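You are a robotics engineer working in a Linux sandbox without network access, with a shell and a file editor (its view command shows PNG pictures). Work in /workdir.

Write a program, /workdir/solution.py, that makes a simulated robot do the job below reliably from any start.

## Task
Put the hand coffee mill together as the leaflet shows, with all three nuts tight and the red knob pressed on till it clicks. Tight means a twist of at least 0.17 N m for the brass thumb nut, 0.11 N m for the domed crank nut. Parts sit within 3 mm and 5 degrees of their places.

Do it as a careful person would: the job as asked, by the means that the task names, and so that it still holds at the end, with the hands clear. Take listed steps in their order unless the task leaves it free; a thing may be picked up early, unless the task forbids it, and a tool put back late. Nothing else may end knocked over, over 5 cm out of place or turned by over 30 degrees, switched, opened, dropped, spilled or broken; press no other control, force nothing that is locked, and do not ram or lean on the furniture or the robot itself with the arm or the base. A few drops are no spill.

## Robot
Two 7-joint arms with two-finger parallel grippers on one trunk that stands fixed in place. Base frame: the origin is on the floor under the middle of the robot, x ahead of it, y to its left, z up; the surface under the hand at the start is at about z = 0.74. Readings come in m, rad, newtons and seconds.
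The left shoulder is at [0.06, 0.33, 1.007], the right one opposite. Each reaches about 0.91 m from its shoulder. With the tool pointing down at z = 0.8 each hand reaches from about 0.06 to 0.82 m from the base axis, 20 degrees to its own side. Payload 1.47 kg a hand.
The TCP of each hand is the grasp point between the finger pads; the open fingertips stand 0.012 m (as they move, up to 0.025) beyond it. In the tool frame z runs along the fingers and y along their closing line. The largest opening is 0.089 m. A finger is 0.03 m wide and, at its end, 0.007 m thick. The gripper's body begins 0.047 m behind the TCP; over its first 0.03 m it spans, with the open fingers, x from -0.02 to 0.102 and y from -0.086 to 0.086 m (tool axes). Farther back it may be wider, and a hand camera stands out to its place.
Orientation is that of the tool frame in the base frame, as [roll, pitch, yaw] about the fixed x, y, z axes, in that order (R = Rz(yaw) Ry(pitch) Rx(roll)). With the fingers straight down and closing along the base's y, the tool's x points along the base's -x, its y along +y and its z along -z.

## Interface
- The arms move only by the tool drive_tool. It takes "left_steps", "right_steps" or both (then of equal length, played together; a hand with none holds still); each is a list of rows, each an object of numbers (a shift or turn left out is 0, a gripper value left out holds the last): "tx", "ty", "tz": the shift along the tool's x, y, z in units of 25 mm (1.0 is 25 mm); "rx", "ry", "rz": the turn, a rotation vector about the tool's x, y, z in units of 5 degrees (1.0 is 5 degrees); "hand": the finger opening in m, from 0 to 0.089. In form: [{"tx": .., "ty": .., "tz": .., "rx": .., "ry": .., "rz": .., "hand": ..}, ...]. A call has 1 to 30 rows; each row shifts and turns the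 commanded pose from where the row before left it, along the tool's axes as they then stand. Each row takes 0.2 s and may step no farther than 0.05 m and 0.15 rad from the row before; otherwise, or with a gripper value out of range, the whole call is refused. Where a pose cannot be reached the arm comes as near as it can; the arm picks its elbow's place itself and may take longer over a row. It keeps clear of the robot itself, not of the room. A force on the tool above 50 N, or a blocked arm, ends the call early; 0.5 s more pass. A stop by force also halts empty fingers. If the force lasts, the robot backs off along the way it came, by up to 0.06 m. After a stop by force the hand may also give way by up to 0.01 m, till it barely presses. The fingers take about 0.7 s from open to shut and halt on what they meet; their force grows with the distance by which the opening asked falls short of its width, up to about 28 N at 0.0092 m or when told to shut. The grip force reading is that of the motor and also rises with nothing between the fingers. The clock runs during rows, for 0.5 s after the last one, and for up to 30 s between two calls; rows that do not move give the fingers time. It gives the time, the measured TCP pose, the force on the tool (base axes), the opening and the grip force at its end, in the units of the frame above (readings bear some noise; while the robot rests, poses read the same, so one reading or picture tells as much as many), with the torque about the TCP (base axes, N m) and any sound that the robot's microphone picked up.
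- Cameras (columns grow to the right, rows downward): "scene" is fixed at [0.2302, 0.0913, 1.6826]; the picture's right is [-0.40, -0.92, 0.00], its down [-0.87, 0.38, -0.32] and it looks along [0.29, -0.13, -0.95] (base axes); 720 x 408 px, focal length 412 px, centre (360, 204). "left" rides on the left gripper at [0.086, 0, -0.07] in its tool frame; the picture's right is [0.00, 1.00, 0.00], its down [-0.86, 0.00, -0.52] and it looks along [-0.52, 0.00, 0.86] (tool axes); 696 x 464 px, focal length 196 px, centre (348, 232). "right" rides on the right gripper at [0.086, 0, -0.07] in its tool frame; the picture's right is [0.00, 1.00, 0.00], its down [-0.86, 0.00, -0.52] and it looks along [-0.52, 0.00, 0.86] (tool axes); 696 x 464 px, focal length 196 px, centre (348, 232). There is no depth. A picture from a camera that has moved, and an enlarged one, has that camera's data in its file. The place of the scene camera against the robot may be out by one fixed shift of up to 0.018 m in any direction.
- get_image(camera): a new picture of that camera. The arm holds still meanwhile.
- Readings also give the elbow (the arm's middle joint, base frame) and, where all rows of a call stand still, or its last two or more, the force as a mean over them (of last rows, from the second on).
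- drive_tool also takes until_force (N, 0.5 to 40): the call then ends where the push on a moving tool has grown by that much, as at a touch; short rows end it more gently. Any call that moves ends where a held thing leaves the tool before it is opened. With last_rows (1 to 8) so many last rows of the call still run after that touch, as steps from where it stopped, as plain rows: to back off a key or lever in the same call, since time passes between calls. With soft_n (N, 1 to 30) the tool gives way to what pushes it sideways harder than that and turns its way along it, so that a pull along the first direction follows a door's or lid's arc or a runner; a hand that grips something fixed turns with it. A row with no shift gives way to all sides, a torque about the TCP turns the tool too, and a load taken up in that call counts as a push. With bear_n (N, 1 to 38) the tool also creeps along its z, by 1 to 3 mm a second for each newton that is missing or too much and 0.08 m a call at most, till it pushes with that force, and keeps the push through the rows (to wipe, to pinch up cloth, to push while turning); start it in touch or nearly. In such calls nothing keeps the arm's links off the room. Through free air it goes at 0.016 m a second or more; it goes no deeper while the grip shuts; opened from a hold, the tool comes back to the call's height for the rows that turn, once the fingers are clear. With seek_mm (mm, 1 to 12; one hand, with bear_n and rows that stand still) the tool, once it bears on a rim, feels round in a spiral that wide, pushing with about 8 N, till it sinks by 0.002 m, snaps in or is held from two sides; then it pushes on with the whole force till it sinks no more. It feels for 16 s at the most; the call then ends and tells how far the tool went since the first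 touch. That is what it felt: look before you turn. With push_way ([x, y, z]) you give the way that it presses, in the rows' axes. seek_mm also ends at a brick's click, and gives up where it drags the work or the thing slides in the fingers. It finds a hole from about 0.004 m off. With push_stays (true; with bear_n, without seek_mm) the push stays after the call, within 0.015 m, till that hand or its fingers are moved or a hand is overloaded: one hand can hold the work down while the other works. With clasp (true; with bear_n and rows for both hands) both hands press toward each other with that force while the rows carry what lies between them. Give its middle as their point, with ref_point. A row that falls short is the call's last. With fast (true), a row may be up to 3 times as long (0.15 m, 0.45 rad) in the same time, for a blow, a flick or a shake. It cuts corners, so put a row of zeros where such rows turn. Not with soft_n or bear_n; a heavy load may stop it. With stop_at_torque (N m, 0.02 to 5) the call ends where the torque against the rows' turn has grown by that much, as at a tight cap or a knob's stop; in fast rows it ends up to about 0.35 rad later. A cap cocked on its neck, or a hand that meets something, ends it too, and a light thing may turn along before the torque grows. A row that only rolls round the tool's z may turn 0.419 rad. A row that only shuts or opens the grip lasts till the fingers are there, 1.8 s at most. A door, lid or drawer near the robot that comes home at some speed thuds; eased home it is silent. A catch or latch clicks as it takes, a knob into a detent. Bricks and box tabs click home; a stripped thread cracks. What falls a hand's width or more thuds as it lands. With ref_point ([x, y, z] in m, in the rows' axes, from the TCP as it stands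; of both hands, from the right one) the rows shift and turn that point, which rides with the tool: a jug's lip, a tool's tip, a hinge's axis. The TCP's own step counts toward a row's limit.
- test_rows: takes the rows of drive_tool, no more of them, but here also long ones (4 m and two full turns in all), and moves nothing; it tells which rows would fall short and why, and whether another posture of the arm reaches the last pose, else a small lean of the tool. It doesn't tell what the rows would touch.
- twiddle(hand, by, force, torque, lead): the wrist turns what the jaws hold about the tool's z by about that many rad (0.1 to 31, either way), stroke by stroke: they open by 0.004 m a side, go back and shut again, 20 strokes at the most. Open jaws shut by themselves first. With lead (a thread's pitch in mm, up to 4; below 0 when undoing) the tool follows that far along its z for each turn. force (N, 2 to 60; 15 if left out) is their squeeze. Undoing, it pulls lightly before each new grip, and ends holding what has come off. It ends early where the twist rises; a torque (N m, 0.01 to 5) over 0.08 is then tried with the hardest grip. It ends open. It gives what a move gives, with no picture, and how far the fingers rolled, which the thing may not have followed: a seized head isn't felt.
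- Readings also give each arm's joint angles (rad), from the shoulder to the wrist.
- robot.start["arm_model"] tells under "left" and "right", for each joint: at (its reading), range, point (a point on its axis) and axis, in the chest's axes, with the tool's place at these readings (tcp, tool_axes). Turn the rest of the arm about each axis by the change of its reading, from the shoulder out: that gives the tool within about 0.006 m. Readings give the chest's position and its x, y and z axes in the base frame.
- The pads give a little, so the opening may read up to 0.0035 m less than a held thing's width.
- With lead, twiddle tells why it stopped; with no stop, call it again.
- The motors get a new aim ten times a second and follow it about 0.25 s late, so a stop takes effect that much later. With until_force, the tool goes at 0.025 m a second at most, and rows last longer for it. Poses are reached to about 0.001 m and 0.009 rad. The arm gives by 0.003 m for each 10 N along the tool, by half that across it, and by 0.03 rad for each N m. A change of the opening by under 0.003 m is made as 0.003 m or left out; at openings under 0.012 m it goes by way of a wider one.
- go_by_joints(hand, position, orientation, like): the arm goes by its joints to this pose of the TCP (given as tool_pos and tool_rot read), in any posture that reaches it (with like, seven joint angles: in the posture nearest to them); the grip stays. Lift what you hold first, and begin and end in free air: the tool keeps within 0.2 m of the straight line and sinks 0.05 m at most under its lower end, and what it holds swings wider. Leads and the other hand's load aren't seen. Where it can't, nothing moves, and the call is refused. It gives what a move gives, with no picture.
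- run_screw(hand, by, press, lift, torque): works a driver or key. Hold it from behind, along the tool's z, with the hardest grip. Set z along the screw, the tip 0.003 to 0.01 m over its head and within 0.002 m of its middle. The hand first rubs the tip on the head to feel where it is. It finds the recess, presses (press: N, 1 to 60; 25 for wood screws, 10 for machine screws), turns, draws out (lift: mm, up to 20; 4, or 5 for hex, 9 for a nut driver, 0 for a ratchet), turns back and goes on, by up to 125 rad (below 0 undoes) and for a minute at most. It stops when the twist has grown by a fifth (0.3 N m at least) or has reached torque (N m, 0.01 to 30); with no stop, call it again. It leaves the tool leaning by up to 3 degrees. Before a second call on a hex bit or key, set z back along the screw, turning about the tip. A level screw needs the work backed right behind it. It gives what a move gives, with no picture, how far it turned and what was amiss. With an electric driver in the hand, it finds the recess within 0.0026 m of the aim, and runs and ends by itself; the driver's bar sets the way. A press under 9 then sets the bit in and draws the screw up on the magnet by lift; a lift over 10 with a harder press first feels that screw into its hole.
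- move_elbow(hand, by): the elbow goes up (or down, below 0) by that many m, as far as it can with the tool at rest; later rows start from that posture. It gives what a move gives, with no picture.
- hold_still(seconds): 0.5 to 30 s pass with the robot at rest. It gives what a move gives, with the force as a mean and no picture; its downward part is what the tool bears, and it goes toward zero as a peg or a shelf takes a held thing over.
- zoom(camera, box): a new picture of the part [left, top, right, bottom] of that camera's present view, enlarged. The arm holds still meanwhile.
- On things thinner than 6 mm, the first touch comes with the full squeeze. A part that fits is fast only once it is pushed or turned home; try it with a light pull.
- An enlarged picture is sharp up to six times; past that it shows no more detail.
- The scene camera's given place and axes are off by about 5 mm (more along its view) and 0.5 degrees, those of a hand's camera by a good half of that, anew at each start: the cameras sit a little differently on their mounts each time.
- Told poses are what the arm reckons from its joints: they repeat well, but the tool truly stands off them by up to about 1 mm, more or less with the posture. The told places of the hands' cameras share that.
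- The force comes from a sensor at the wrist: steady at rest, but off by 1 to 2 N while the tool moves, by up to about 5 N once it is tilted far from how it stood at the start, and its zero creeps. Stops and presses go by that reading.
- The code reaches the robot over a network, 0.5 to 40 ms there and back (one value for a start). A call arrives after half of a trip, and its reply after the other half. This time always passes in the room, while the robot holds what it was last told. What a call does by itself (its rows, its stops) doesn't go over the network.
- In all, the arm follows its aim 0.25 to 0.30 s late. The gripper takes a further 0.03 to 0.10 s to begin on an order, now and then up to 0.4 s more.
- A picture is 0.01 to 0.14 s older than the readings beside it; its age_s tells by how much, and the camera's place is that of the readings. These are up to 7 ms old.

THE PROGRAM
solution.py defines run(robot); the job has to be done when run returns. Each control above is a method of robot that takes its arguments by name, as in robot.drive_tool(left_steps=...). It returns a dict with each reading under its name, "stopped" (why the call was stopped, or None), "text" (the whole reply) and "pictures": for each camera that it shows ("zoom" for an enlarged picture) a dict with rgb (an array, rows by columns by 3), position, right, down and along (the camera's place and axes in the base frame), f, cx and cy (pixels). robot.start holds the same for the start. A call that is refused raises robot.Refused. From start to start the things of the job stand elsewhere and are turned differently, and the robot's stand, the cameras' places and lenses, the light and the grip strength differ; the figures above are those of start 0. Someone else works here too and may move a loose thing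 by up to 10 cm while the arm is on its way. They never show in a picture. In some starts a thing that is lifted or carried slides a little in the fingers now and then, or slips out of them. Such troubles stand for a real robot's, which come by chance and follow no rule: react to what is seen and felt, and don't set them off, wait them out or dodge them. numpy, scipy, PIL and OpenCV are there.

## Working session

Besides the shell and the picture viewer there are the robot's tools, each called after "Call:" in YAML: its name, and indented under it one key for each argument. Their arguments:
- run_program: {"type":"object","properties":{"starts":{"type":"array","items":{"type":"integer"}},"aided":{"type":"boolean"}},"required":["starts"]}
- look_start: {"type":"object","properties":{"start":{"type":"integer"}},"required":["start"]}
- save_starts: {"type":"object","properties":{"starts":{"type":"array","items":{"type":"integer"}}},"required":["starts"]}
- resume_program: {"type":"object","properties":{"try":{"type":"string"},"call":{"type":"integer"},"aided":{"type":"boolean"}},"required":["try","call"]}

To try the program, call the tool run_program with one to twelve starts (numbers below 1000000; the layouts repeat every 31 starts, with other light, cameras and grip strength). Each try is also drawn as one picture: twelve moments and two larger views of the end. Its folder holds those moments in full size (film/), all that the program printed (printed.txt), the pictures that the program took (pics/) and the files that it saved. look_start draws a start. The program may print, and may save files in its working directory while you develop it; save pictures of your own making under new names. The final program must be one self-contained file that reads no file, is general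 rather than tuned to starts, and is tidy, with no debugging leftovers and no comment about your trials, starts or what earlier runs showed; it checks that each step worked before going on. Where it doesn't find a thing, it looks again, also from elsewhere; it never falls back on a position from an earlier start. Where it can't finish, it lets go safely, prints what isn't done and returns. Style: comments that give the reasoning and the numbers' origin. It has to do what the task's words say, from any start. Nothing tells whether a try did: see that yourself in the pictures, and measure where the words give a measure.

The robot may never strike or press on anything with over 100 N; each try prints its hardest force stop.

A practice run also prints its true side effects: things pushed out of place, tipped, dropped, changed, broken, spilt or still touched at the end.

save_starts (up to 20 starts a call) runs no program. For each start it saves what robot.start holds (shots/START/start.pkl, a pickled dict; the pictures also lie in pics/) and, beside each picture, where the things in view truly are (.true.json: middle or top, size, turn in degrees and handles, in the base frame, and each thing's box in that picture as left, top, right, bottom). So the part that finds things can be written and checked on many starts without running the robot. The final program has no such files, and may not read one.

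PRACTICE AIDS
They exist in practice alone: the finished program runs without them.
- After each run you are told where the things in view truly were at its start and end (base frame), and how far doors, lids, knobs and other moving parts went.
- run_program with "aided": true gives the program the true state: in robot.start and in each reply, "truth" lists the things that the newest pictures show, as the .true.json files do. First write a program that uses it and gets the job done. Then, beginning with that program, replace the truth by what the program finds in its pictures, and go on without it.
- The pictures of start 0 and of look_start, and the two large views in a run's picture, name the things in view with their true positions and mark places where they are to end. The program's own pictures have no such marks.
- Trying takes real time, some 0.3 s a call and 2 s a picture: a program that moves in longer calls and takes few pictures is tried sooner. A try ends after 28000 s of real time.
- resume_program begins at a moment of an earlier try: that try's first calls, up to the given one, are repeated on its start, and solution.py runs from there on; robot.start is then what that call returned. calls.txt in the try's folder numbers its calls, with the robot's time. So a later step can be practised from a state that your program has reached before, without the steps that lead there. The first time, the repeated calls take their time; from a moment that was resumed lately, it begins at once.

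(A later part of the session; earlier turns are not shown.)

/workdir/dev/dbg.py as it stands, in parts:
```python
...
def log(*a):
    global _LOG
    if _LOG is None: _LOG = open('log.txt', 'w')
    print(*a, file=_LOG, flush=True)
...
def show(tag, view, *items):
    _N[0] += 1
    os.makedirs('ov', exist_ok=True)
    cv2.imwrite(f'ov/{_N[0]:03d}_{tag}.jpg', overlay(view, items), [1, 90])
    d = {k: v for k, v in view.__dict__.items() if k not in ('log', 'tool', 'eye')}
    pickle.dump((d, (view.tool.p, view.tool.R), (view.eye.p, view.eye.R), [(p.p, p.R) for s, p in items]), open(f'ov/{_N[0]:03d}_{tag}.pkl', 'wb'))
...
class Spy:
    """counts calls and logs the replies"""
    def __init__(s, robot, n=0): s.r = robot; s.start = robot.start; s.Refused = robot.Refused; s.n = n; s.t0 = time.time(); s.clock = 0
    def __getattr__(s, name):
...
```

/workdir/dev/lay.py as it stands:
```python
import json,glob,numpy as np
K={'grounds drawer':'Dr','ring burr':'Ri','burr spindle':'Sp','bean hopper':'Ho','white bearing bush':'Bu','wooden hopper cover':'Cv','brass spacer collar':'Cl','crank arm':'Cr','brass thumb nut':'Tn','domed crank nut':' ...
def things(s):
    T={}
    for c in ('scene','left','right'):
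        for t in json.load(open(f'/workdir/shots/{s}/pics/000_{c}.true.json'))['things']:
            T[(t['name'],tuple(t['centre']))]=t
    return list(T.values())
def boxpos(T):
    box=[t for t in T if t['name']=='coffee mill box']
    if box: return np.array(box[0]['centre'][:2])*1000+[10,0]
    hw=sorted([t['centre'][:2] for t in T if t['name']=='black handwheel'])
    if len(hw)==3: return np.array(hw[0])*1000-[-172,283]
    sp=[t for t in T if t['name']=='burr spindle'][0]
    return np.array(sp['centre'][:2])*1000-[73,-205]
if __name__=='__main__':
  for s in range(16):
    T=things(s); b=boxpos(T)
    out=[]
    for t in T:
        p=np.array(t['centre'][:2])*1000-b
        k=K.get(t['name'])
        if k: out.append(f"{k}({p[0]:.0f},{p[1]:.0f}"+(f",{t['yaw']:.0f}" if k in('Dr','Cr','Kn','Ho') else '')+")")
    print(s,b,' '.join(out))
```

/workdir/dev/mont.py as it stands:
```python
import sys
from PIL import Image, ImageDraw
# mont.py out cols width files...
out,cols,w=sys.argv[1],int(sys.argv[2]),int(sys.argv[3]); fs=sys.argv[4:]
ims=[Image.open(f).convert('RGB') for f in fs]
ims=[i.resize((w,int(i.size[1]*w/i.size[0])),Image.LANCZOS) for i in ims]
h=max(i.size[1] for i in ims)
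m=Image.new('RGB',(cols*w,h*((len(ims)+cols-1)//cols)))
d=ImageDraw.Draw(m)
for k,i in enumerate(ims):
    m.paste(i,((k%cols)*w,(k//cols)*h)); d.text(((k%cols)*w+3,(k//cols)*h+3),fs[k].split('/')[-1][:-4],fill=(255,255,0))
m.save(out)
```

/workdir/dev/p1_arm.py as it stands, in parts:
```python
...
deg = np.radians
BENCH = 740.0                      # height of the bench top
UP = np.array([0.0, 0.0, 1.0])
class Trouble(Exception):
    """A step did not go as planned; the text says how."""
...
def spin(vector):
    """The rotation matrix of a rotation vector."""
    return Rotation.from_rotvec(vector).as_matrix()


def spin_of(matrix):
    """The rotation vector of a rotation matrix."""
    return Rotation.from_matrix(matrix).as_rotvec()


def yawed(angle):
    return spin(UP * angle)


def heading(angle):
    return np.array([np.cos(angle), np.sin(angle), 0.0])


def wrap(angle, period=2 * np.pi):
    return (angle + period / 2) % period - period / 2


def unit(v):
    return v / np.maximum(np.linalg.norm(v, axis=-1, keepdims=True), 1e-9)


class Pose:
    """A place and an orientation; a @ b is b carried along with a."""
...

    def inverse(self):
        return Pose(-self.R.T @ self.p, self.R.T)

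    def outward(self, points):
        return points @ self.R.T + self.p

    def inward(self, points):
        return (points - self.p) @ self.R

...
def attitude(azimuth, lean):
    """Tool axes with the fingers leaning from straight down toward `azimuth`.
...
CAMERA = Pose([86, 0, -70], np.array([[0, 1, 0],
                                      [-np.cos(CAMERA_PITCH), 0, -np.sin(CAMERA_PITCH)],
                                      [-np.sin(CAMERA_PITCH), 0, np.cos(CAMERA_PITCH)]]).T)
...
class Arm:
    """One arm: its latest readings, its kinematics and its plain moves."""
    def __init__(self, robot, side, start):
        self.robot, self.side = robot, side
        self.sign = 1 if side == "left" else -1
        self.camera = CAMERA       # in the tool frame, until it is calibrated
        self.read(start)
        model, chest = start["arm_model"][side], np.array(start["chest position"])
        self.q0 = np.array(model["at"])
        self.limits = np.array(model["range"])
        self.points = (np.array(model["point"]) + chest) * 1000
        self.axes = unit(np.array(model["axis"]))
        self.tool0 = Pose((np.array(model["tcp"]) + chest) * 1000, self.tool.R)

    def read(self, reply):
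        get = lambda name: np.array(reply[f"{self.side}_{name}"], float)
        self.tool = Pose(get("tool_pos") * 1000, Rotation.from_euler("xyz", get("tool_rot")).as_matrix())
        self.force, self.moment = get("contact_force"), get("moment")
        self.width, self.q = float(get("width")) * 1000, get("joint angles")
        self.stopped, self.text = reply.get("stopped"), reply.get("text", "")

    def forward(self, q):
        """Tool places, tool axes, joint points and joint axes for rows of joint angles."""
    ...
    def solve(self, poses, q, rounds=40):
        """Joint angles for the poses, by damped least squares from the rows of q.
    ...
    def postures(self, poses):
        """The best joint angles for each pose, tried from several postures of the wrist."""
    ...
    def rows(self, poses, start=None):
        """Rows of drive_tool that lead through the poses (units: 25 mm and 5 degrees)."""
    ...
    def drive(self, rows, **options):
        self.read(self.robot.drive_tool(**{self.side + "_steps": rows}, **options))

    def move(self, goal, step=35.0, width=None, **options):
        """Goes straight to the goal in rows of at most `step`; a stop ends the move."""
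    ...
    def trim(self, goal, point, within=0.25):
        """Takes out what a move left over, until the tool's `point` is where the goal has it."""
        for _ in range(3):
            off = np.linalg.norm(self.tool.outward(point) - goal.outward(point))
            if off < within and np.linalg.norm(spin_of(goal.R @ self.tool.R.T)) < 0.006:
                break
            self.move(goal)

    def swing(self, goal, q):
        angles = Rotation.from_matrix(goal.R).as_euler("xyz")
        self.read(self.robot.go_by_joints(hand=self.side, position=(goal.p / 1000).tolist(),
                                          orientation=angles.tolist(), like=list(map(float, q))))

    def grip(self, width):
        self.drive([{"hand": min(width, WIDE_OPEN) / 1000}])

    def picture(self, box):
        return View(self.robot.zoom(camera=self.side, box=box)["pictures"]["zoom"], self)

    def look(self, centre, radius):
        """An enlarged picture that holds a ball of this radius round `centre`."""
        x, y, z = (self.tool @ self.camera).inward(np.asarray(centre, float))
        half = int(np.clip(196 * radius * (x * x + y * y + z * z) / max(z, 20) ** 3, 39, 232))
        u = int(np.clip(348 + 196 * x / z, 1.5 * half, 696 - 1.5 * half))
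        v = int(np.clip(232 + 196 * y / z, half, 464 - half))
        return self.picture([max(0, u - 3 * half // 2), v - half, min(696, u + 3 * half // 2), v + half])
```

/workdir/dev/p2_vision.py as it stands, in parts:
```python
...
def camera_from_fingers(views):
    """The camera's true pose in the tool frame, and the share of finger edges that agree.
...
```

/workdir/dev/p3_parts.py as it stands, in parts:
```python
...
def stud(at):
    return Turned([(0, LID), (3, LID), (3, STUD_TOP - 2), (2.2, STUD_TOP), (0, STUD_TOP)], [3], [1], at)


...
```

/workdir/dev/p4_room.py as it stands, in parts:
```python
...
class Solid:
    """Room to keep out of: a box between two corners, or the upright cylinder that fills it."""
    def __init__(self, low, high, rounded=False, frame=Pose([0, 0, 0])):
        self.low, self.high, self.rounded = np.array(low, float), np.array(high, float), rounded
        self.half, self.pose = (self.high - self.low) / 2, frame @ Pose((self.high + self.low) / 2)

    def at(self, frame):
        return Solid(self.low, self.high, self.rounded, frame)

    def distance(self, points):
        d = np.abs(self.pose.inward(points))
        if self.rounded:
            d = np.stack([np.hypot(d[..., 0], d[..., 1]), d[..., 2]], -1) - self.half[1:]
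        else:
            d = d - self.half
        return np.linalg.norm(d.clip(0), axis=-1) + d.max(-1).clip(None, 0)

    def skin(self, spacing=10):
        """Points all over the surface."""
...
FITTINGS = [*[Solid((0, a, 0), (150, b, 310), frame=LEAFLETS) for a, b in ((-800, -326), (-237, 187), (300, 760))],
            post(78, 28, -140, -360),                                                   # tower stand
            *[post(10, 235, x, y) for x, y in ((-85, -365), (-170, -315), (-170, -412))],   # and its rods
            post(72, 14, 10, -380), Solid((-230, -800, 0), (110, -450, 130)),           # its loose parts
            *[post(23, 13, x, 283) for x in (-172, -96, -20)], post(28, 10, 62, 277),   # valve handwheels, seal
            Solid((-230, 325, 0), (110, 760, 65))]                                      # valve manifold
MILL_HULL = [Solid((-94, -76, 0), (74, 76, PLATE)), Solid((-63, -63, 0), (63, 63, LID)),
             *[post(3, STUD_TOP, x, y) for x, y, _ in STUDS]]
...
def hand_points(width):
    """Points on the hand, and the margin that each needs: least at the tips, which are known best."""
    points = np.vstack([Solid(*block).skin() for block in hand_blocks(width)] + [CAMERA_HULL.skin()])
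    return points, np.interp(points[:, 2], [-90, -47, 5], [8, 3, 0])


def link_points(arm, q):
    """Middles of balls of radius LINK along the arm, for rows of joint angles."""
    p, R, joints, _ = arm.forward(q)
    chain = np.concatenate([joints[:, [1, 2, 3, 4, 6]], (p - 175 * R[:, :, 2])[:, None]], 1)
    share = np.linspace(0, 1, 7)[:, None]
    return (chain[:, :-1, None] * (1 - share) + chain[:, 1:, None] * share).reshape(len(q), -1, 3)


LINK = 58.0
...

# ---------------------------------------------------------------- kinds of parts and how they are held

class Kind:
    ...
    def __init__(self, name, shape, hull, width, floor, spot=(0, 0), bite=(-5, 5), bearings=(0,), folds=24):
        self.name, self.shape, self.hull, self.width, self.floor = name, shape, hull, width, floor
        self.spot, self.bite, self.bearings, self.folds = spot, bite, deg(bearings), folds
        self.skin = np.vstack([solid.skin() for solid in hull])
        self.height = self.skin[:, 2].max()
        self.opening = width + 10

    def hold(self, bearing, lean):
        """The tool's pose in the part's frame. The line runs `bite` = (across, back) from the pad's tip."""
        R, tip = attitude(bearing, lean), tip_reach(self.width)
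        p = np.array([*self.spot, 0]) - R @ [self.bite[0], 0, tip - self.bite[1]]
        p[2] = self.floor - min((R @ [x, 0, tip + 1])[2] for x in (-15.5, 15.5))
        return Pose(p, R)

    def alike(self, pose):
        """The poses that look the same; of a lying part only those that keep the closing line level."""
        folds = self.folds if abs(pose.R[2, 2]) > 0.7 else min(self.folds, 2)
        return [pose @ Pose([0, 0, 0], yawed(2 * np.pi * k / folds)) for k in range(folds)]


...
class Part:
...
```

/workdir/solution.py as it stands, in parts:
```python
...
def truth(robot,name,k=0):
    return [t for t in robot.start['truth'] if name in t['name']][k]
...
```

```bash
cd /workdir && python3 - <<'E'
import re
s=open('dev/p4_room.py').read()
a=s.index('def link_points'); b=s.index('# ---------------------------------------------------------------- kinds')
s=s[:a]+'''LINK = 58.0                        # radius of balls that enclose the arm's links


def link_points(arm, q):
    """Middles of such balls from the shoulder to the hand, for rows of joint angles."""
    p, R, joints, _ = arm.forward(q)
    chain = np.concatenate([joints[:, [1, 2, 3, 4, 6]], (p - 175 * R[:, :, 2])[:, None]], 1)
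    share = np.linspace(0, 1, 7)[:, None]
    return (chain[:, :-1, None] * (1 - share) + chain[:, 1:, None] * share).reshape(len(q), -1, 3)


def clearance(arm, q, width, solids, load=None):
    """How far the arm, its hand and its load (points in the tool frame) stay from the solids.

    The bench counts only where it is touched, since the fingertips work just above it.
    """
    p, R, _, _ = arm.forward(q)
    points, margins = hand_points(width)
    if load is not None:
        points, margins = np.vstack([points, load]), np.r_[margins, np.zeros(len(load))]
    hand, links = points @ R.transpose(0, 2, 1) + p[:, None], link_points(arm, q)
    low = np.minimum((hand[..., 2] - margins).min(1), links[..., 2].min(1) - LINK) - BENCH
    room = np.where(low < -0.5, low, 40.0)
    for solid in solids:
        room = np.minimum(room, solid.distance(links).min(1) - LINK)
        near = solid.distance(p - 50 * R[:, :, 2]) < 170
        if near.any():
            room[near] = np.minimum(room[near], (solid.distance(hand[near]) - margins).min(1))
    return room


def rate(arm, poses, width, solids, way):
    """The cost (infinite where it cannot be done) and the joint angles of working at each tool pose.

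    The tool comes in a straight line from the pose shifted by `way`.
    """
    q, merit = arm.postures(poses)
    q_out, merit_out = arm.solve([pose + way for pose in poses], q, rounds=16)
    merit = np.minimum(merit, merit_out)
    room = np.where(merit > 0.03, 40.0, 0)
    for share in (0, 0.15, 0.4, 1):
        left = room > 1
        if left.any():
            room[left] = np.minimum(room[left], clearance(arm, (q + share * (q_out - q))[left], width, solids))
    # Little room and a posture near a singular one both count against a pose.
    cost = 12 / room.clip(1, 25) + 0.1 / merit.clip(0.03, 0.09) + 0.15 * np.abs(q[:, 4]) + 0.1 * np.abs(q[:, 6])
    return np.where(room > 1, cost, np.inf), q_out


'''+s[b:]
open('dev/p4_room.py','w').write(s)
E
cat > dev/p6_hands.py <<'E'


# ---------------------------------------------------------------- moving about and handling parts

HOVER = 60.0                       # the hand looks at a part from this far above its grip
LEANS = deg([30, 42, 18, 54, 6])   # at 30 degrees the camera looks straight down


def level_frame(tool):
    """Axes along the fingers' bearing, along their closing line, and up."""
    across = unit(tool.R[:, 1] * [1, 1, 0])
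    return np.array([np.cross(across, UP), across, UP]).T


class Hands:
    """Both arms and what is known of the bench. One arm works while the other is parked."""

    def __init__(self, robot):
        self.robot = robot
        self.arms = [Arm(robot, side, robot.start) for side in ("left", "right")]
        self.mill, self.parts, self.busy = None, [], None

    def solids(self, arm, *but):
        """All that is in this arm's way, the parked arm included."""
        solids = [Solid((-100, -560, 0), (440, -260, 700), frame=Pose([0, 0, 980]) + [0, 820 * (arm.sign < 0), 0])]
        if self.mill:
            solids += [solid.at(self.mill) for solid in FITTINGS + MILL_HULL]
        return solids + [solid for part in self.parts if part not in but for solid in part.solids()]

    def park(self, arm):
        self.busy = arm
        self.travel(arm, Pose([310, 400 * arm.sign, 1070], attitude(0, deg(15))))
        self.busy = None

    def travel(self, arm, goal, near=None):
        """Swings the arm to the goal, by way of higher poses where the direct way is not free."""
        if self.busy not in (None, arm):
            self.park(self.busy)
        self.busy = arm
        q, merit = arm.solve([goal], [near]) if near is not None else (None, [0])
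        if merit[0] == 0:
            q, merit = arm.postures([goal])
        if merit[0] == 0:
            raise Trouble(f"the {arm.side} arm cannot reach {goal.p.round()}")
        solids = self.solids(arm, arm.load) + [Solid((0, -900, 0), (1200, 900, BENCH))]
        load = arm.held.outward(arm.load.kind.skin) if arm.load else None

        def retreats(pose, q):
            back = UP + 0.3 * unit((arm.points[0] - pose.p) * [1, 1, 0])
            poses = [pose + rise * back for rise in (50, 110, 180, 260)]
            angles, merits = arm.solve(poses, [q] * len(poses))
            return [(pose, q)] + [(a, b) for a, b, merit in zip(poses, angles, merits) if merit > 0]

        def free(a, b):
            path = np.linspace(a[1], b[1], int(np.abs(a[1] - b[1]).max() / 0.04) + 2)
            p = arm.forward(path)[0]
            # go_by_joints refuses ways that bulge by 200 mm or sag by 50.
            if np.linalg.norm(p - np.linspace(p[0], p[-1], len(p)), axis=1).max() > 190:
                return False
            room = clearance(arm, path, arm.width, solids, load)
            return p[:, 2].min() > p[[0, -1], 2].min() - 45 and room.min() > min(15, room[0] - 1, room[-1] - 1)

        out, home = retreats(arm.tool, arm.q), retreats(goal, q[0])
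        middle = Pose([450, 150 * arm.sign, 1060], attitude(0, deg(30)))
        ways = [[out[0], a, b, home[0]] for _, _, a, b in
                sorted((i + j, i, a, b) for i, a in enumerate(out) for j, b in enumerate(home))]
        ways += [way[:2] + [(middle, arm.postures([middle])[0][0])] + way[2:] for way in ways]
        for way in ways:
            legs = [(a, b) for a, b in zip(way, way[1:]) if a is not b]
            if all(free(a, b) for a, b in legs):
                for _, (pose, angles) in legs:
                    arm.swing(pose, angles)
                    if arm.stopped:
                        raise Trouble(f"the {arm.side} arm was stopped on its way: {arm.stopped}")
                return
        raise Trouble(f"the {arm.side} arm has no free way to {goal.p.round()}")

    def plan(self, part, goals, way, leans=LEANS):
        """The best way to take the part to one of the goals: arm, hold, the part's pose, joint angles.

        None if no hold serves both for picking it up and for putting it there.
        """
        kind, starts, best, least = part.kind, part.kind.alike(part.pose), None, np.inf
        for rank, lean in enumerate(leans):
            holds = [kind.hold(bearing, lean) for bearing in kind.bearings]
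            for arm in self.arms:
                solids = self.solids(arm, part)
                up, q = rate(arm, [pose @ hold for hold in holds for pose in starts], kind.opening, solids, HOVER * UP)
                up, q = up.reshape(len(holds), -1), q.reshape(len(holds), -1, 7)
                for i in np.flatnonzero(np.isfinite(up).any(1)):
                    down = rate(arm, [goal @ holds[i] for goal in goals], kind.opening, solids, way)[0]
                    cost = up[i].min() + down.min() + 0.7 * rank
                    if cost < least:
                        best, least = (arm, holds[i], starts[up[i].argmin()], q[i, up[i].argmin()]), cost
            if least < 7 + rank:
                break
        log("plan", kind.name, least, best and (best[0].side, np.degrees(np.arccos(-best[1].R[2, 2])), np.degrees((best[2] @ best[1]).yaw)))  # DEV
        return best

    def pick(self, part, arm, hold, pose, q):
        """Looks at the part from close by, takes it and lifts it."""
        kind = part.kind
        self.travel(arm, pose @ hold + HOVER * UP, q)
        arm.grip(kind.opening)
        view = arm.look(pose.outward(kind.skin.mean(0)), kind.radius + 15)
        guess = pose  # DEV
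        pose, support = fit([view], kind.shape, pose, [9, 9, 0, 0, 0, 0.2 * (kind.folds <= 2)], search=10)
        log("look", kind.name, pose.p, pose.p - guess.p, np.degrees(wrap(pose.yaw - guess.yaw)), support); show("look", view, (kind.shape, pose))  # DEV
        part.pose = pose
        arm.move(pose @ hold + (HOVER - 10) * UP)
        arm.move(pose @ hold, step=5, until_force=6)
        if arm.stopped:
            raise Trouble(f"the fingers met something above the {kind.name}")
        arm.trim(pose @ hold, [0, 0, 20], within=0.6)
        arm.grip(0)
        if not -4.5 < arm.width - kind.width < 2:
            raise Trouble(f"the fingers did not close on the {kind.name}")
        arm.load, arm.held = part, arm.tool.inverse() @ pose
        arm.held.p[1] -= arm.held.outward(np.array([*kind.spot, 0]))[1]      # the fingers centre it
        arm.move(arm.tool + HOVER * UP, step=12)

    def gauge(self, arm, view):
        """Measures how the load sits in the fingers; they leave it free to slide and to pivot."""
        kind, pose = arm.load.kind, arm.tool @ arm.held
        guess = pose  # DEV
        pose, support = fit([view], kind.shape, pose, [2, 0.4, 1, 0.005, 0.03, 0.04 * (kind.folds <= 2)],
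                            frame=level_frame(arm.tool), pivot=(*kind.spot, kind.floor + 6))
        log("gauge", kind.name, (pose.p - guess.p) @ level_frame(arm.tool), spin_of(pose.R @ guess.R.T) @ level_frame(arm.tool) * 1000, support); show("held", view, (kind.shape, pose))  # DEV
        arm.held = arm.tool.inverse() @ pose

    def release(self, arm, rise=HOVER):
        part, arm.load = arm.load, None
        part.pose = arm.tool @ arm.held
        arm.grip(part.kind.opening)
        arm.move(arm.tool + rise * UP, step=15)
E
sed -i 's/        self.height = self.skin\[:, 2\].max()/        self.height = self.skin[:, 2].max()\n        self.radius = np.linalg.norm(self.skin - self.skin.mean(0), axis=1).max()/' dev/p4_room.py
sed -i 's/        self.camera = CAMERA       # in the tool frame, until it is calibrated/        self.camera = CAMERA       # in the tool frame, until it is calibrated\n        self.load = self.held = None       # the part in the fingers, and its pose in the tool frame/' dev/p1_arm.py
cat > dev/truth.py <<'E'


NAMES = {'grounds drawer': drawer, 'ring burr': ring, 'burr spindle': spindle, 'bean hopper': hopper, 'white bearing bush': bush, 'wooden hopper cover': cover,
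         'brass spacer collar': collar, 'crank arm': crank, 'brass thumb nut': thumb_nut, 'domed crank nut': domed_nut, 'red crank knob': knob}
KINDS = {k.name: k for k in NAMES.values()}
def true_part(t):
    k = NAMES[t['name']]; c = np.array(t['centre']) * 1000; yaw = deg(t['yaw'])
    if k is drawer: yaw += np.pi / 2; return Part(k, Pose([*(c - 30.5 * heading(yaw))[:2], BENCH], yawed(yaw)))
    if k is crank: return Part(k, Pose([*(c - 38.5 * heading(yaw))[:2], BENCH], yawed(yaw)))
    if k is hopper: yaw += np.pi / 4
    if k is knob: return Part(k, Pose(c + 19 * heading(yaw), yawed(yaw) @ spin([0, -np.pi / 2, 0])))
    return Part(k, Pose([c[0], c[1], BENCH + 12 * (k is spindle)], yawed(yaw)))
def from_truth(job, things):
    job.parts = [true_part(t) for t in things if t['name'] in NAMES]
    b = [t for t in things if t['name'] == 'coffee mill box'][0]
    job.mill = Pose([b['centre'][0] * 1000 + 10, b['centre'][1] * 1000, BENCH])
def save(job, tag):
    P = lambda p: p and (p.p, p.R)
    d = dict(n=job.robot.n, start={k: v for k, v in job.robot.start0.items() if k != 'pictures'}, mill=P(job.mill), parts=[(p.kind.name, P(p.pose), p.fitted) for p in job.parts],
             busy=job.busy and job.arms.index(job.busy), arms=[(P(a.camera), a.load and job.parts.index(a.load), P(a.held)) for a in job.arms],
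             extra={k: v for k, v in job.__dict__.items() if isinstance(v, (float, int, np.ndarray))})
    pickle.dump(d, open(f'state_{job.robot.n}.pkl', 'wb')); log('== saved', tag, 'call', job.robot.n, 'clock', job.robot.clock)
def restore(cls, robot, f):
    d = pickle.load(open(f, 'rb')); P = lambda p: p and Pose(*p)
    spy = Spy(robot, d['n']); now = robot.start; spy.start = spy.start0 = d['start']
    job = cls(spy); job.mill = P(d['mill']); job.__dict__.update(d['extra'])
    for name, pose, fitted in d['parts']:
        job.parts.append(Part(KINDS[name], P(pose))); job.parts[-1].fitted = fitted
    job.busy = None if d['busy'] is None else job.arms[d['busy']]
    for a, (cam, load, held) in zip(job.arms, d['arms']):
        a.camera = P(cam); a.load = None if load is None else job.parts[load]; a.held = P(held); a.read(now)
    return job
E
sed -i 's/s.start = robot.start; s.Refused/s.start = s.start0 = robot.start; s.Refused/' dev/dbg.py
cat > dev/build.sh <<'E'
#!/bin/bash
# build.sh tail.py : development build
cd /workdir/dev
cat p[1-9]_*.py dbg.py truth.py "$@" > ../solution.py && python3 -m py_compile ../solution.py && wc -l ../solution.py
E
chmod +x dev/build.sh
cat > dev/x1.py <<'E'

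class X(Hands):
    def calibrate(self):
        for arm in self.arms: self.park(arm)
        for arm in self.arms:
            views = []
            for w in (88.7, 16):
                arm.grip(w); views.append(arm.picture([203, 230, 493, 423]))
            arm.camera, sup = camera_from_fingers(views)
            log('cal', arm.side, arm.camera.p - CAMERA.p, spin_of(arm.camera.R @ CAMERA.R.T) * 1000, sup)
            for v in views: show('fing', v)
    def get(self, kind): return [p for p in self.parts if p.kind is kind and not p.fitted][0]
    def put(self, part, seat, rise, target, tpose, depth):
        goals = part.kind.alike(seat)
        plan = self.plan(part, goals, rise * UP)
        arm = plan[0]
        self.pick(part, *plan)
        self.gauge(arm, arm.look((arm.tool @ arm.held).p, part.kind.radius + 5))
        cost, q = rate(arm, [g @ arm.held.inverse() for g in goals], part.kind.opening, self.solids(arm, part), rise * UP)
        goal = goals[cost.argmin()]
        tool = goal @ arm.held.inverse()
        F = level_frame(tool); out = F[:, 0] * np.sign(F[:, 0] @ tool.R[:, 0])
        back = part.kind.width / 2 + 25
        self.travel(arm, tool + (rise + 8) * UP - back * out, q[cost.argmin()])
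        view = arm.look((arm.tool @ arm.held).p + back / 2 * out, 55)
        self.gauge(arm, view)
        t2, sup = fit([view], target, tpose, [3, 3, 0, 0, 0, 0.01], search=3)
        log('target', t2.p - tpose.p, np.degrees(t2.yaw - tpose.yaw), sup); show('target', view, (target, t2))
        goal = t2 @ tpose.inverse() @ goal
        tool = goal @ arm.held.inverse()
        arm.move(tool + rise * UP); arm.move(tool + (depth + 3) * UP, step=4, until_force=5); arm.trim(tool + (depth + 3) * UP, arm.held.p)
        save(self, 'above ' + part.kind.name)
        arm.move(tool + -6 * UP, step=1.5, until_force=4)
        log('seat', part.kind.name, self.mill.inward((arm.tool @ arm.held).p), (arm.tool @ arm.held).p - goal.p)
        self.release(arm, rise + 10); part.fitted = True
        view = arm.look(part.pose.p, 60)
        p2, sup = fit([view], part.kind.shape, part.pose, [2, 2, 2, 0, 0, 0.02])
        log('after', self.mill.inward(p2.p), sup); show('after', view, (part.kind.shape, p2))
        save(self, part.kind.name)

def run(robot):
    job = X(Spy(robot)); from_truth(job, robot.start['truth'])
    job.calibrate()
    save(job, 'cal')
    at = lambda z, x=0, y=0, yaw=0: job.mill @ Pose([x, y, z], yawed(yaw))
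    job.put(job.get(ring), at(72), 25, BOX, job.mill, 12)
    job.put(job.get(spindle), at(54), 55, RING, at(72), 42)
    job.put(job.get(hopper), at(84, yaw=-np.pi / 4), 108, [BOX[0]] + [stud(s) for s in STUDS], job.mill, 19)
E
dev/build.sh x1.py
```

```text
980 ../solution.py
```

Call:
run_program:
  starts: [0]
  aided: true

```text
start 0: the program crashed; ended at 14 s after 10 calls; force stops 0; side effects: none; picture: runs/008_start0/film.png
truly, at the start (base frame, m): grounds drawer middle [0.565, 0.121, 0.759], turned -101.0 degrees; ring burr middle [0.43, -0.003, 0.752], turned 39.0 degrees; burr spindle middle [0.743, -0.24, 0.816], turned -90.0 degrees; bean hopper middle [0.632, -0.179, 0.765], turned -48.0 degrees; white bearing bush middle [0.414, -0.152, 0.751], turned -171.0 degrees; wooden hopper cover middle [0.706, 0.134, 0.745], turned -4.0 degrees; brass spacer collar middle [0.464, 0.169, 0.745], turned 39.0 degrees; crank arm middle [0.343, 0.128, 0.753], turned -159.0 degrees; brass thumb nut middle [0.544, 0.039, 0.749], turned -114.0 degrees; brass thumb nut middle [0.491, -0.143, 0.749], turned -144.0 degrees; domed crank nut middle [0.493, 0.041, 0.751], turned -115.0 degrees; red crank knob middle [0.659, -0.299, 0.754], turned 169.0 degrees; black handwheel middle [0.498, 0.248, 0.746], turned -90.0 degrees; black handwheel middle [0.574, 0.248, 0.746], turned -90.0 degrees; black handwheel middle [0.65, 0.248, 0.746], turned -90.0 degrees; coffee mill box middle [0.66, -0.035, 0.791], turned -90.0 degrees
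truly, at the end (base frame, m): grounds drawer middle [0.565, 0.121, 0.759], turned -101.0 degrees; ring burr middle [0.43, -0.003, 0.752], turned 39.0 degrees; burr spindle middle [0.743, -0.24, 0.816], turned -90.0 degrees; bean hopper middle [0.632, -0.179, 0.765], turned -48.0 degrees; white bearing bush middle [0.414, -0.152, 0.751], turned -171.0 degrees; wooden hopper cover middle [0.706, 0.134, 0.745], turned -4.0 degrees; brass spacer collar middle [0.464, 0.169, 0.745], turned 39.0 degrees; crank arm middle [0.343, 0.128, 0.753], turned -159.0 degrees; brass thumb nut middle [0.544, 0.039, 0.749], turned -114.0 degrees; brass thumb nut middle [0.491, -0.143, 0.749], turned -144.0 degrees; domed crank nut middle [0.493, 0.041, 0.751], turned -115.0 degrees; red crank knob middle [0.659, -0.299, 0.754], turned 169.0 degrees; blue index cap middle [0.462, 0.428, 0.747], turned -90.0 degrees; white stone filter middle [0.403, -0.532, 0.757], turned -90.0 degrees; red index cap middle [0.462, 0.488, 0.747], turned -90.0 degrees; coffee carafe middle [0.488, -0.532, 0.776], turned -90.0 degrees
Traceback (most recent call last):
  File "solution.py", line 978, in run
    job.put(job.get(ring), at(72), 25, BOX, job.mill, 12)
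    ~~~~~~~^^^^^^^^^^^^^^^^^^^^^^^^^^^^^^^^^^^^^^^^^^^^^^
  File "solution.py", line 948, in put
    arm = plan[0]
          ~~~~^^^
TypeError: 'NoneType' object is not subscriptable
```

```bash
cd /workdir && cat runs/008_start0/log.txt | cut -c1-220; cat > dev/off.py <<'E'
import sys,glob,json
sys.path.insert(0,'/workdir/dev')
exec(''.join(open(f).read() for f in sorted(glob.glob('/workdir/dev/p[1-9]_*.py'))+['/workdir/dev/dbg.py','/workdir/dev/truth.py']))
import lay
log=print
class Fake:
    def __init__(s,n): s.start=pickle.load(open(f'/workdir/shots/{n}/start.pkl','rb'))
E
cat > /tmp/t.py <<'E'
exec(open('/workdir/dev/off.py').read())
job=Hands(Fake(0)); from_truth(job,lay.things(0))
part=[p for p in job.parts if p.kind is ring][0]
arm=job.arms[1]; hold=ring.hold(0,deg(30)); print(hold.p)
P=[p@hold for p in ring.alike(part.pose)]
q,m=arm.postures(P); print(m)
for s in job.solids(arm,part): print(s.pose.p,clearance(arm,q[m>0.03][:3],54,[s]))
E
python3 /tmp/t.py | head -30
```

```text
   #1 t4.0 l go_by 0  p[ 309.6  400.2 1069.8] F[0.3, 0.0, -0.1] M[0.01, 0.02, -0.01] w88.7
   #2 t8.0 r go_by 0  p[ 309.6 -400.3 1069.8] F[-0.2, -0.6, 0.2] M[0.06, -0.02, 0.01] w88.7
   #3 t8.7 l drive 1  p[ 309.8  400.1 1069.9] F[0.2, 0.0, 0.0] M[0.01, 0.01, 0.0] w88.7
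   #5 t10.1 l drive 1  p[ 309.8  400.1 1069.9] F[0.1, 0.0, 0.0] M[0.01, 0.01, -0.01] w15.6
cal left [-3.85 -0.36  2.06] [ 2.91  4.91 -1.76] 0.6455223880597015
   #7 t12.9 r drive 1  p[ 309.8 -400.4 1070.1] F[-0.2, -0.2, 0.4] M[0.02, -0.03, 0.0] w88.7
   #9 t14.3 r drive 1  p[ 309.8 -400.4 1070.1] F[-0.2, -0.1, 0.4] M[0.01, -0.03, -0.01] w15.6
cal right [ 6.13  2.36 -3.83] [  6.74 -17.03  10.88] 0.291044776119403
== saved cal call 10 clock 14.3
plan ring burr inf None
[-4.9   0.   42.43]
[0.04 0.03 0.04 0.07 0.09 0.11 0.12 0.12 0.11 0.11 0.1  0.   0.   0.   0.1  0.1  0.11 0.12 0.12 0.11 0.1  0.07 0.06 0.03]
[ 170.  410. 1330.] [40. 40. 40.]
[ 745. -598.  895.] [40. 40. 40.]
[745. -60. 895.] [40. 40. 40.]
[745. 495. 895.] [40. 40. 40.]
[ 530. -395.  754.] [40. 40. 40.]
[ 585.  -400.   857.5] [40. 40. 40.]
[ 500.  -350.   857.5] [40. 40. 40.]
[ 500.  -447.   857.5] [40. 40. 40.]
[ 680. -415.  747.] [40. 40. 40.]
[ 610. -660.  805.] [40. 40. 40.]
[498.  248.  746.5] [40. 40. 40.]
[574.  248.  746.5] [40. 40. 40.]
[650.  248.  746.5] [40. 40. 40.]
[732. 242. 745.] [40. 40. 40.]
[610.  507.5 772.5] [40. 40. 40.]
[660.   -35.   745.75] [40. 40. 40.]
[670. -35. 782.] [40. 40. 40.]
[620.   15.  791.5] [40. 40. 40.]
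[720.  -85.  791.5] [40. 40. 40.]
[577.27 118.61 755.5 ] [40. 40. 40.]
[531.13 127.58 759.5 ] [40. 40. 40.]
[518.37 130.06 759.5 ] [40. 40. 40.]
[ 743. -240.  773.] [40. 40. 40.]
[ 743. -240.  816.] [40. 40. 40.]
[ 632. -179.  765.] [40. 40. 40.]
[ 632. -179.  743.] [40. 40. 40.]
[ 414.  -152.   751.5] [40. 40. 40.]
[706.  134.  745.5] [40. 40. 40.]
```

```bash
cd /workdir && cat > /tmp/t.py <<'E'
exec(open('/workdir/dev/off.py').read())
job=Hands(Fake(0)); from_truth(job,lay.things(0))
part=[p for p in job.parts if p.kind is ring][0]
arm=job.arms[1]; hold=ring.hold(0,deg(30))
P=[p@hold for p in ring.alike(part.pose)]
print(rate(arm,P,54,job.solids(arm,part),60*UP)[0])
P=[p@hold for p in ring.alike(job.mill+72*UP)]
print(rate(arm,P,54,job.solids(arm,part),25*UP)[0])
q,m=arm.postures(P); print(m)
print(arm.solve([p+25*UP for p in P],q,rounds=16)[1])
print(clearance(arm,q,54,job.solids(arm,part)))
E
python3 /tmp/t.py | head -30;  python3 dev/mont.py /tmp/m1.png 4 480 runs/008_start0/ov/*.jpg
```

```text
[ inf 3.81  inf 2.38 1.98 1.94 1.92 1.93 1.93 1.91 1.9   inf  inf  inf 1.9  1.91 1.93 1.91 1.92 1.93 1.95 2.22  inf  inf]
[inf inf inf inf inf inf inf inf inf inf inf inf inf inf inf inf inf inf inf inf inf inf inf inf]
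[0.09 0.08 0.08 0.09 0.09 0.1  0.09 0.08 0.05 0.   0.   0.   0.   0.   0.   0.   0.   0.   0.   0.03 0.07 0.09 0.1  0.1 ]
[0.09 0.08 0.08 0.09 0.1  0.1  0.09 0.07 0.05 0.   0.   0.   0.   0.   0.   0.   0.   0.   0.   0.   0.06 0.08 0.1  0.1 ]
[ -63.8   -68.2   -68.16  -63.67  -60.05  -67.78  -75.84  -82.73 -103.12 -109.96  -90.79  -76.86  -63.22  -50.46  -39.57  -31.77  -28.72  -29.76  -43.81  -67.78  -60.05
  -63.67  -68.16  -68.2 ]
```

View /tmp/m1.png

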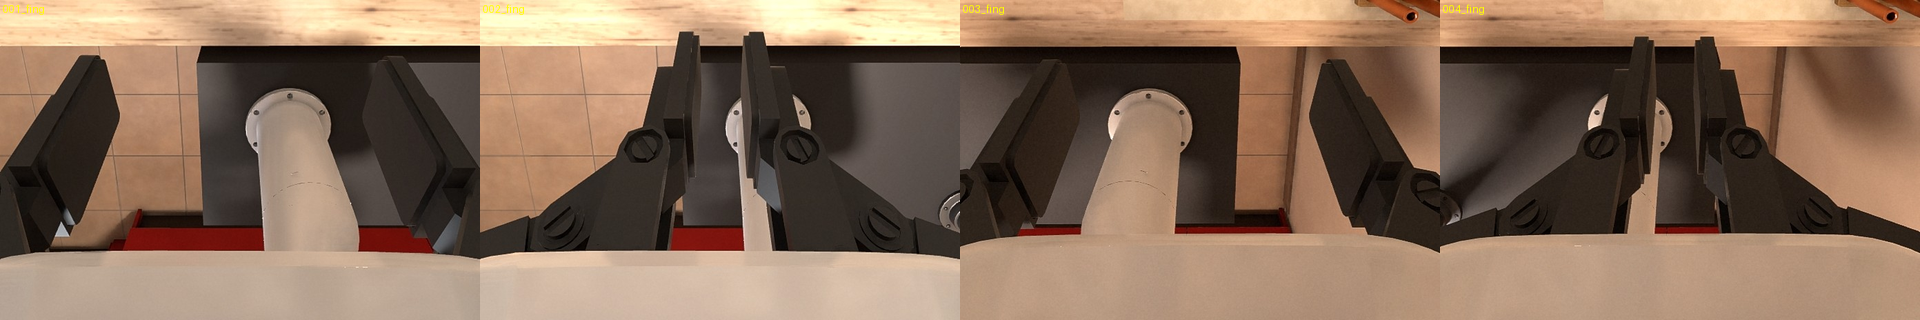

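```bash
cd /workdir && python3 - <<'E'
s=open('dev/p4_room.py').read()
s=s.replace('''        self.low, self.high, self.rounded = np.array(low, float), np.array(high, float), rounded
        self.half, self.pose = (self.high - self.low) / 2, frame @ Pose((self.high + self.low) / 2)

    def at(self, frame):
        return Solid(self.low, self.high, self.rounded, frame)
''','''        self.half, self.pose = np.subtract(high, low) / 2, frame @ Pose(np.add(high, low) / 2)
        self.rounded = rounded

    def at(self, frame):
        return Solid(-self.half, self.half, self.rounded, frame @ self.pose)
''')
open('dev/p4_room.py','w').write(s)
s=open('dev/x1.py').read()
s=s.replace('''        for arm in self.arms: self.park(arm)
        for arm in self.arms:
            views = []
''','''        self.busy = self.arms[1]
        for arm in self.arms:
            self.travel(arm, Pose([430, arm.sign * 60, 1000], attitude(0, deg(35))))
            views = []
''')
open('dev/x1.py','w').write(s)
E
cat > /tmp/t.py <<'E'
exec(open('/workdir/dev/off.py').read())
job=Hands(Fake(0)); from_truth(job,lay.things(0))
at = lambda z, x=0, y=0, yaw=0: job.mill @ Pose([x, y, z], yawed(yaw))
for k,g,r in ((ring,at(72),25),(spindle,at(54),55),(hopper,at(84,yaw=-np.pi/4),108)):
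    part=[p for p in job.parts if p.kind is k][0]
    t=time.time();job.plan(part,k.alike(g),r*UP);print(time.time()-t); part.pose=g
E
python3 /tmp/t.py | head -30; dev/build.sh x1.py
```

```text
plan ring burr 7.347844230750862 ('left', np.float64(29.999999999999993), np.float64(114.00000000000001))
1.7412383556365967
plan spindle 3.667328302725278 ('right', np.float64(29.999999999999993), np.float64(15.000000000000012))
0.38545870780944824
plan hopper 4.748379584589886 ('right', np.float64(29.999999999999993), np.float64(72.0))
1.1613852977752686
981 ../solution.py
```

Call:
run_program:
  starts: [0]
  aided: true

```text
start 0: the program crashed; ended at 44 s after 24 calls; force stops 0; side effects: mill burr is still touched; picture: runs/009_start0/film.png
truly, at the start (base frame, m): grounds drawer middle [0.565, 0.121, 0.759], turned -101.0 degrees; ring burr middle [0.43, -0.003, 0.752], turned 39.0 degrees; burr spindle middle [0.743, -0.24, 0.816], turned -90.0 degrees; bean hopper middle [0.632, -0.179, 0.765], turned -48.0 degrees; white bearing bush middle [0.414, -0.152, 0.751], turned -171.0 degrees; wooden hopper cover middle [0.706, 0.134, 0.745], turned -4.0 degrees; brass spacer collar middle [0.464, 0.169, 0.745], turned 39.0 degrees; crank arm middle [0.343, 0.128, 0.753], turned -159.0 degrees; brass thumb nut middle [0.544, 0.039, 0.749], turned -114.0 degrees; brass thumb nut middle [0.491, -0.143, 0.749], turned -144.0 degrees; domed crank nut middle [0.493, 0.041, 0.751], turned -115.0 degrees; red crank knob middle [0.659, -0.299, 0.754], turned 169.0 degrees; black handwheel middle [0.498, 0.248, 0.746], turned -90.0 degrees; black handwheel middle [0.574, 0.248, 0.746], turned -90.0 degrees; black handwheel middle [0.65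, 0.248, 0.746], turned -90.0 degrees; coffee mill box middle [0.66, -0.035, 0.791], turned -90.0 degrees
truly, at the end (base frame, m): grounds drawer middle [0.565, 0.121, 0.759], turned -101.0 degrees; ring burr middle [0.431, -0.003, 0.813], turned 39.0 degrees; burr spindle middle [0.743, -0.24, 0.816], turned -90.0 degrees; bean hopper middle [0.632, -0.179, 0.765], turned -48.0 degrees; white bearing bush middle [0.414, -0.152, 0.751], turned -171.0 degrees; wooden hopper cover middle [0.706, 0.134, 0.745], turned -4.0 degrees; brass spacer collar middle [0.464, 0.169, 0.745], turned 39.0 degrees; crank arm middle [0.343, 0.128, 0.753], turned -159.0 degrees; brass thumb nut middle [0.544, 0.039, 0.749], turned -114.0 degrees; brass thumb nut middle [0.491, -0.143, 0.749], turned -144.0 degrees; domed crank nut middle [0.493, 0.041, 0.751], turned -115.0 degrees; red crank knob middle [0.659, -0.299, 0.754], turned 169.0 degrees; coffee mill box middle [0.66, -0.035, 0.791], turned -90.0 degrees; black handwheel middle [0.498, 0.248, 0.746], turned -90.0 degrees; black handwheel middle [0.574, 0.248, 0.746], turned -90.0 degrees; black handwheel middle [0.65, 0.248, 0.746], turned -90.0 degrees
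Traceback (most recent call last):
  File "solution.py", line 979, in run
    job.put(job.get(ring), at(72), 25, BOX, job.mill, 12)
    ~~~~~~~^^^^^^^^^^^^^^^^^^^^^^^^^^^^^^^^^^^^^^^^^^^^^^
  File "solution.py", line 957, in put
    self.travel(arm, tool + (rise + 8) * UP - back * out, q[cost.argmin()])
                     ~~~~~~~~~~~~~~~~~~~~~~~^~~~~~~~~~~~
TypeError: unsupported operand type(s) for -: 'Pose' and 'float'
```

```bash
cd /workdir && python3 - <<'E'
s=open('dev/p1_arm.py').read()
s=s.replace('''    def inverse(self):''','''    def __sub__(self, shift):
        return Pose(self.p - shift, self.R)

    def inverse(self):''')
open('dev/p1_arm.py','w').write(s)
E
cat runs/009_start0/log.txt | cut -c1-200; python3 dev/mont.py /tmp/m1.png 3 640 runs/009_start0/ov/*.jpg
```

```text
   #1 t3.7 r go_by 0  p[ 309.6 -399.8 1069.8] F[-0.3, -0.2, 0.4] M[0.03, -0.02, -0.01] w88.7
   #2 t9.4 l go_by 0  p[429.9  60.1 999.6] F[0.5, 0.3, 0.1] M[-0.02, 0.05, -0.04] w88.7
   #3 t10.1 l drive 1  p[429.9  60.2 999.6] F[0.5, 0.2, 0.0] M[-0.01, 0.03, -0.04] w88.7
   #5 t11.5 l drive 1  p[429.9  60.2 999.6] F[0.6, 0.2, -0.1] M[-0.02, 0.04, -0.03] w15.6
cal left [-3.84 -0.28  2.09] [ 3.14  4.3  -0.84] 0.8880597014925373
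   #7 t16.9 l go_by 0  p[ 309.6  400.7 1070.1] F[0.4, 0.1, 0.0] M[0.0, 0.05, -0.02] w15.6
   #8 t20.1 r go_by 0  p[ 429.9  -59.9 1000.2] F[-0.1, -0.2, 0.3] M[0.02, 0.02, 0.01] w88.7
   #9 t20.8 r drive 1  p[ 430.2  -60.  1000.3] F[0.0, -0.3, 0.4] M[0.04, 0.04, 0.02] w88.7
   #11 t22.0 r drive 1  p[ 430.2  -60.  1000.3] F[0.0, -0.3, 0.4] M[0.03, 0.05, 0.01] w15.6
cal right [ 2.01  1.18 -2.43] [-5.94  1.65 -3.88] 0.835820895522388
== saved cal call 12 clock 22.0
plan ring burr 7.347844230750862 ('left', np.float64(29.999999999999993), np.float64(114.00000000000001))
   #13 t28.4 r go_by 0  p[ 310.  -399.6 1070. ] F[0.2, 0.2, 0.0] M[-0.03, 0.05, -0.02] w15.6
   #14 t33.4 l go_by 0  p[432.1  -8.2 842.6] F[0.5, -0.3, 0.0] M[0.04, 0.06, 0.02] w15.6
   #15 t34.5 l drive 1  p[431.5  -7.4 842.9] F[0.3, -0.1, -0.2] M[0.03, 0.05, 0.01] w53.6
look ring burr [429.62  -1.8  740.  ] [-0.38  1.2  -0.  ] 0.0 0.43751144
   #17 t36.0 l drive 1  p[431.9  -6.8 832.2] F[0.4, -0.3, 0.1] M[0.03, 0.05, 0.02] w53.6
   #18 t38.5 l drive 10 {'until_force': 6} p[432.2  -5.6 782.2] F[0.2, 0.1, -0.3] M[0.01, 0.05, 0.02] w53.6
   #19 t39.3 l drive 1  p[431.7  -6.6 783.5] F[0.3, 0.0, -0.2] M[0.02, 0.06, 0.02] w53.6
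   #20 t40.0 l drive 1  p[431.2  -5.6 782. ] F[0.4, 0.0, -0.4] M[0.04, 0.07, 0.03] w53.6
   #21 t40.8 l drive 1  p[431.9  -6.7 782.4] F[0.2, 0.1, -0.1] M[0.0, 0.04, 0.02] w53.6
   #22 t42.3 l drive 1  p[431.8  -6.8 782.2] F[0.2, -0.1, -0.1] M[0.02, 0.02, 0.01] w43.5
   #23 t44.2 l drive 6  p[432.3  -6.9 843.5] F[0.4, -0.2, -1.0] M[0.01, 0.05, 0.02] w43.5
gauge ring burr [ 0.88 -0.23 -2.63] [ 0.73  2.46 -0.  ] 0.7878652
```

View /tmp/m1.png

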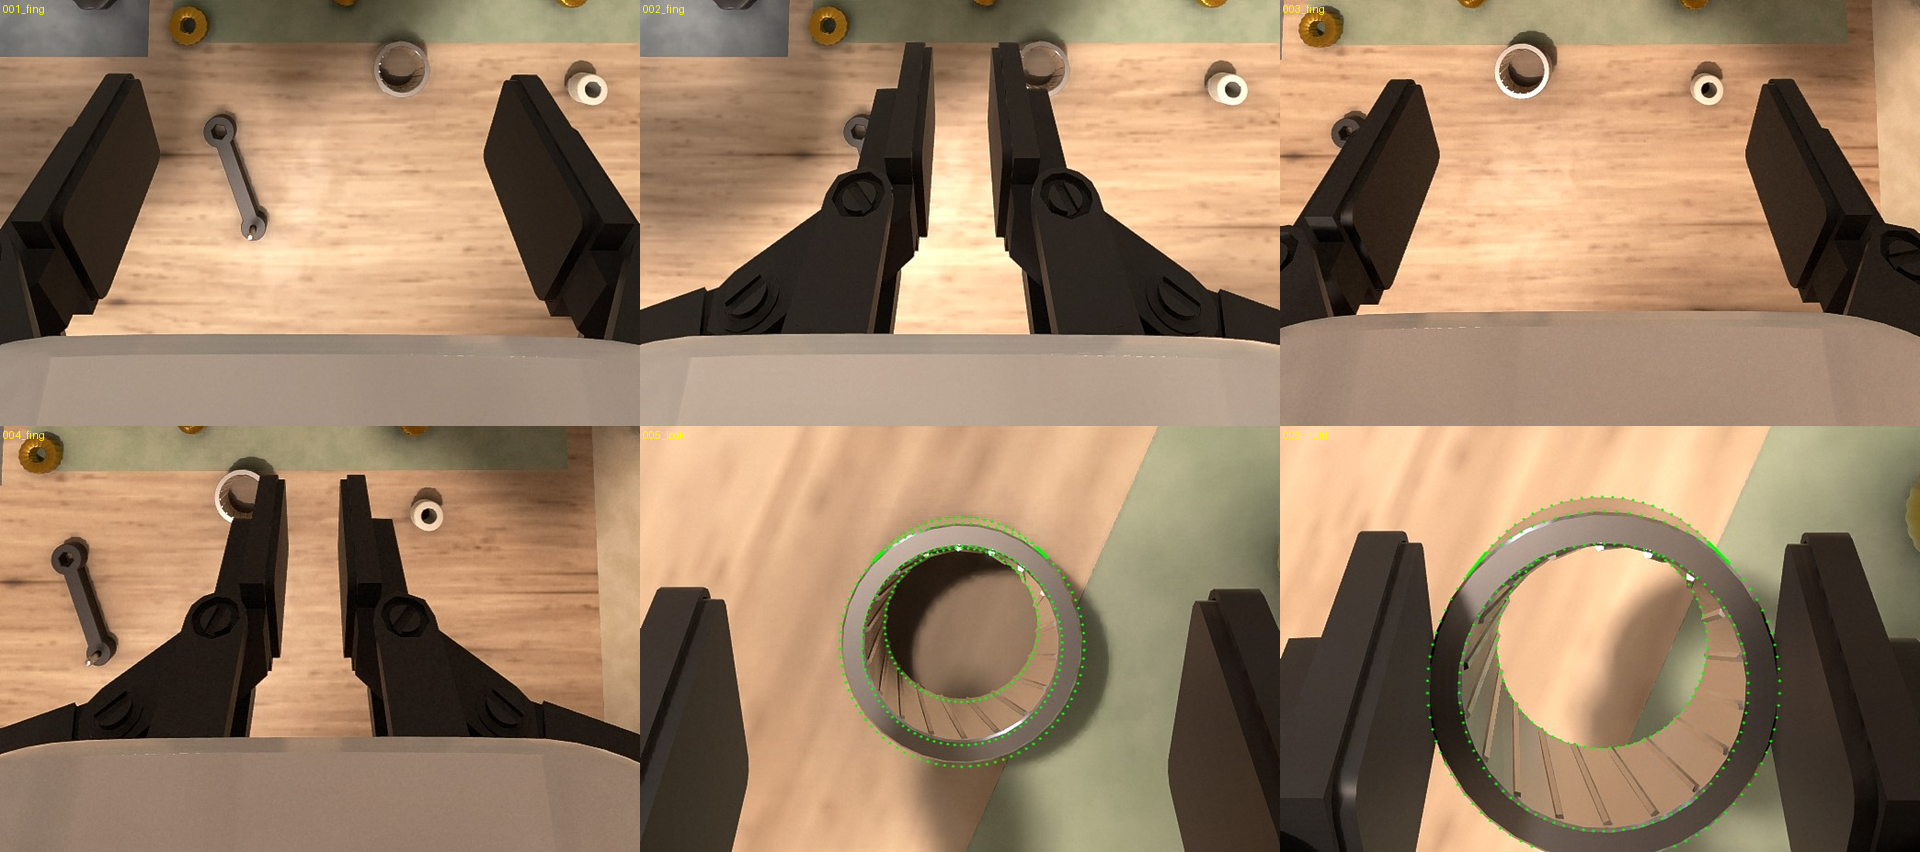

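```bash
cd /workdir && cat > dev/x2.py <<'E'

def run(robot):
    job = Hands(Spy(robot)); from_truth(job, robot.start['truth'])
    job.busy = job.arms[0]; arm = job.arms[1]
    for az, P in ((20, [660, -40, 900]), (60, [430, -10, 840])):
        g = Pose(P, attitude(deg(az), deg(30)))
        job.travel(arm, g); cmd = g
        def rep(tag):
            print(f'{tag:10s}', arm.tool.p - cmd.p, (spin_of(arm.tool.R @ cmd.R.T) * 1000).round(0), (arm.q * 1000).round(0))
        def go(d, n=1, z=0, **o):
            nonlocal cmd
            P = [cmd + np.array(d) * (k + 1) / n for k in range(n)]; P += [P[-1]] * z
            arm.drive(arm.rows(P, cmd), **o); cmd = P[-1]; rep(f'{d}{n},{z}'.replace(' ', ''))
        rep('swing')
        arm.read(job.robot.hold_still(seconds=1)); rep('hold')
        go([0, 0, 0]); go([0, 0, 0], 10)
        go([1, 0, 0]); go([0, 0, 0]); go([-1, 0, 0]); go([0, 1, 0]); go([0, -1, 0], 1, 4); go([0, 0, -.5]); go([0, 0, -.5])
        go([0, 0, -20], 10); go([0, 0, 0], 5); go([0, 0, -3], 3); go([0, 0, -3], 3, until_force=4); go([30, 0, 0]); go([0, 0, 0], 5)
        job.travel(arm, cmd, arm.q); rep('swing')
        cmd = cmd + [0.5, 0, 0]; arm.swing(cmd, arm.q); rep('swing.5')
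        cmd = cmd + [0, 0.5, 0]; arm.swing(cmd, arm.q); rep('swing.5')
        go([0, 0, -2], 2); go([0, 0, -2], 2); go([0, 0, 60], 3)
E
dev/build.sh x2.py
```

```text
957 ../solution.py
```

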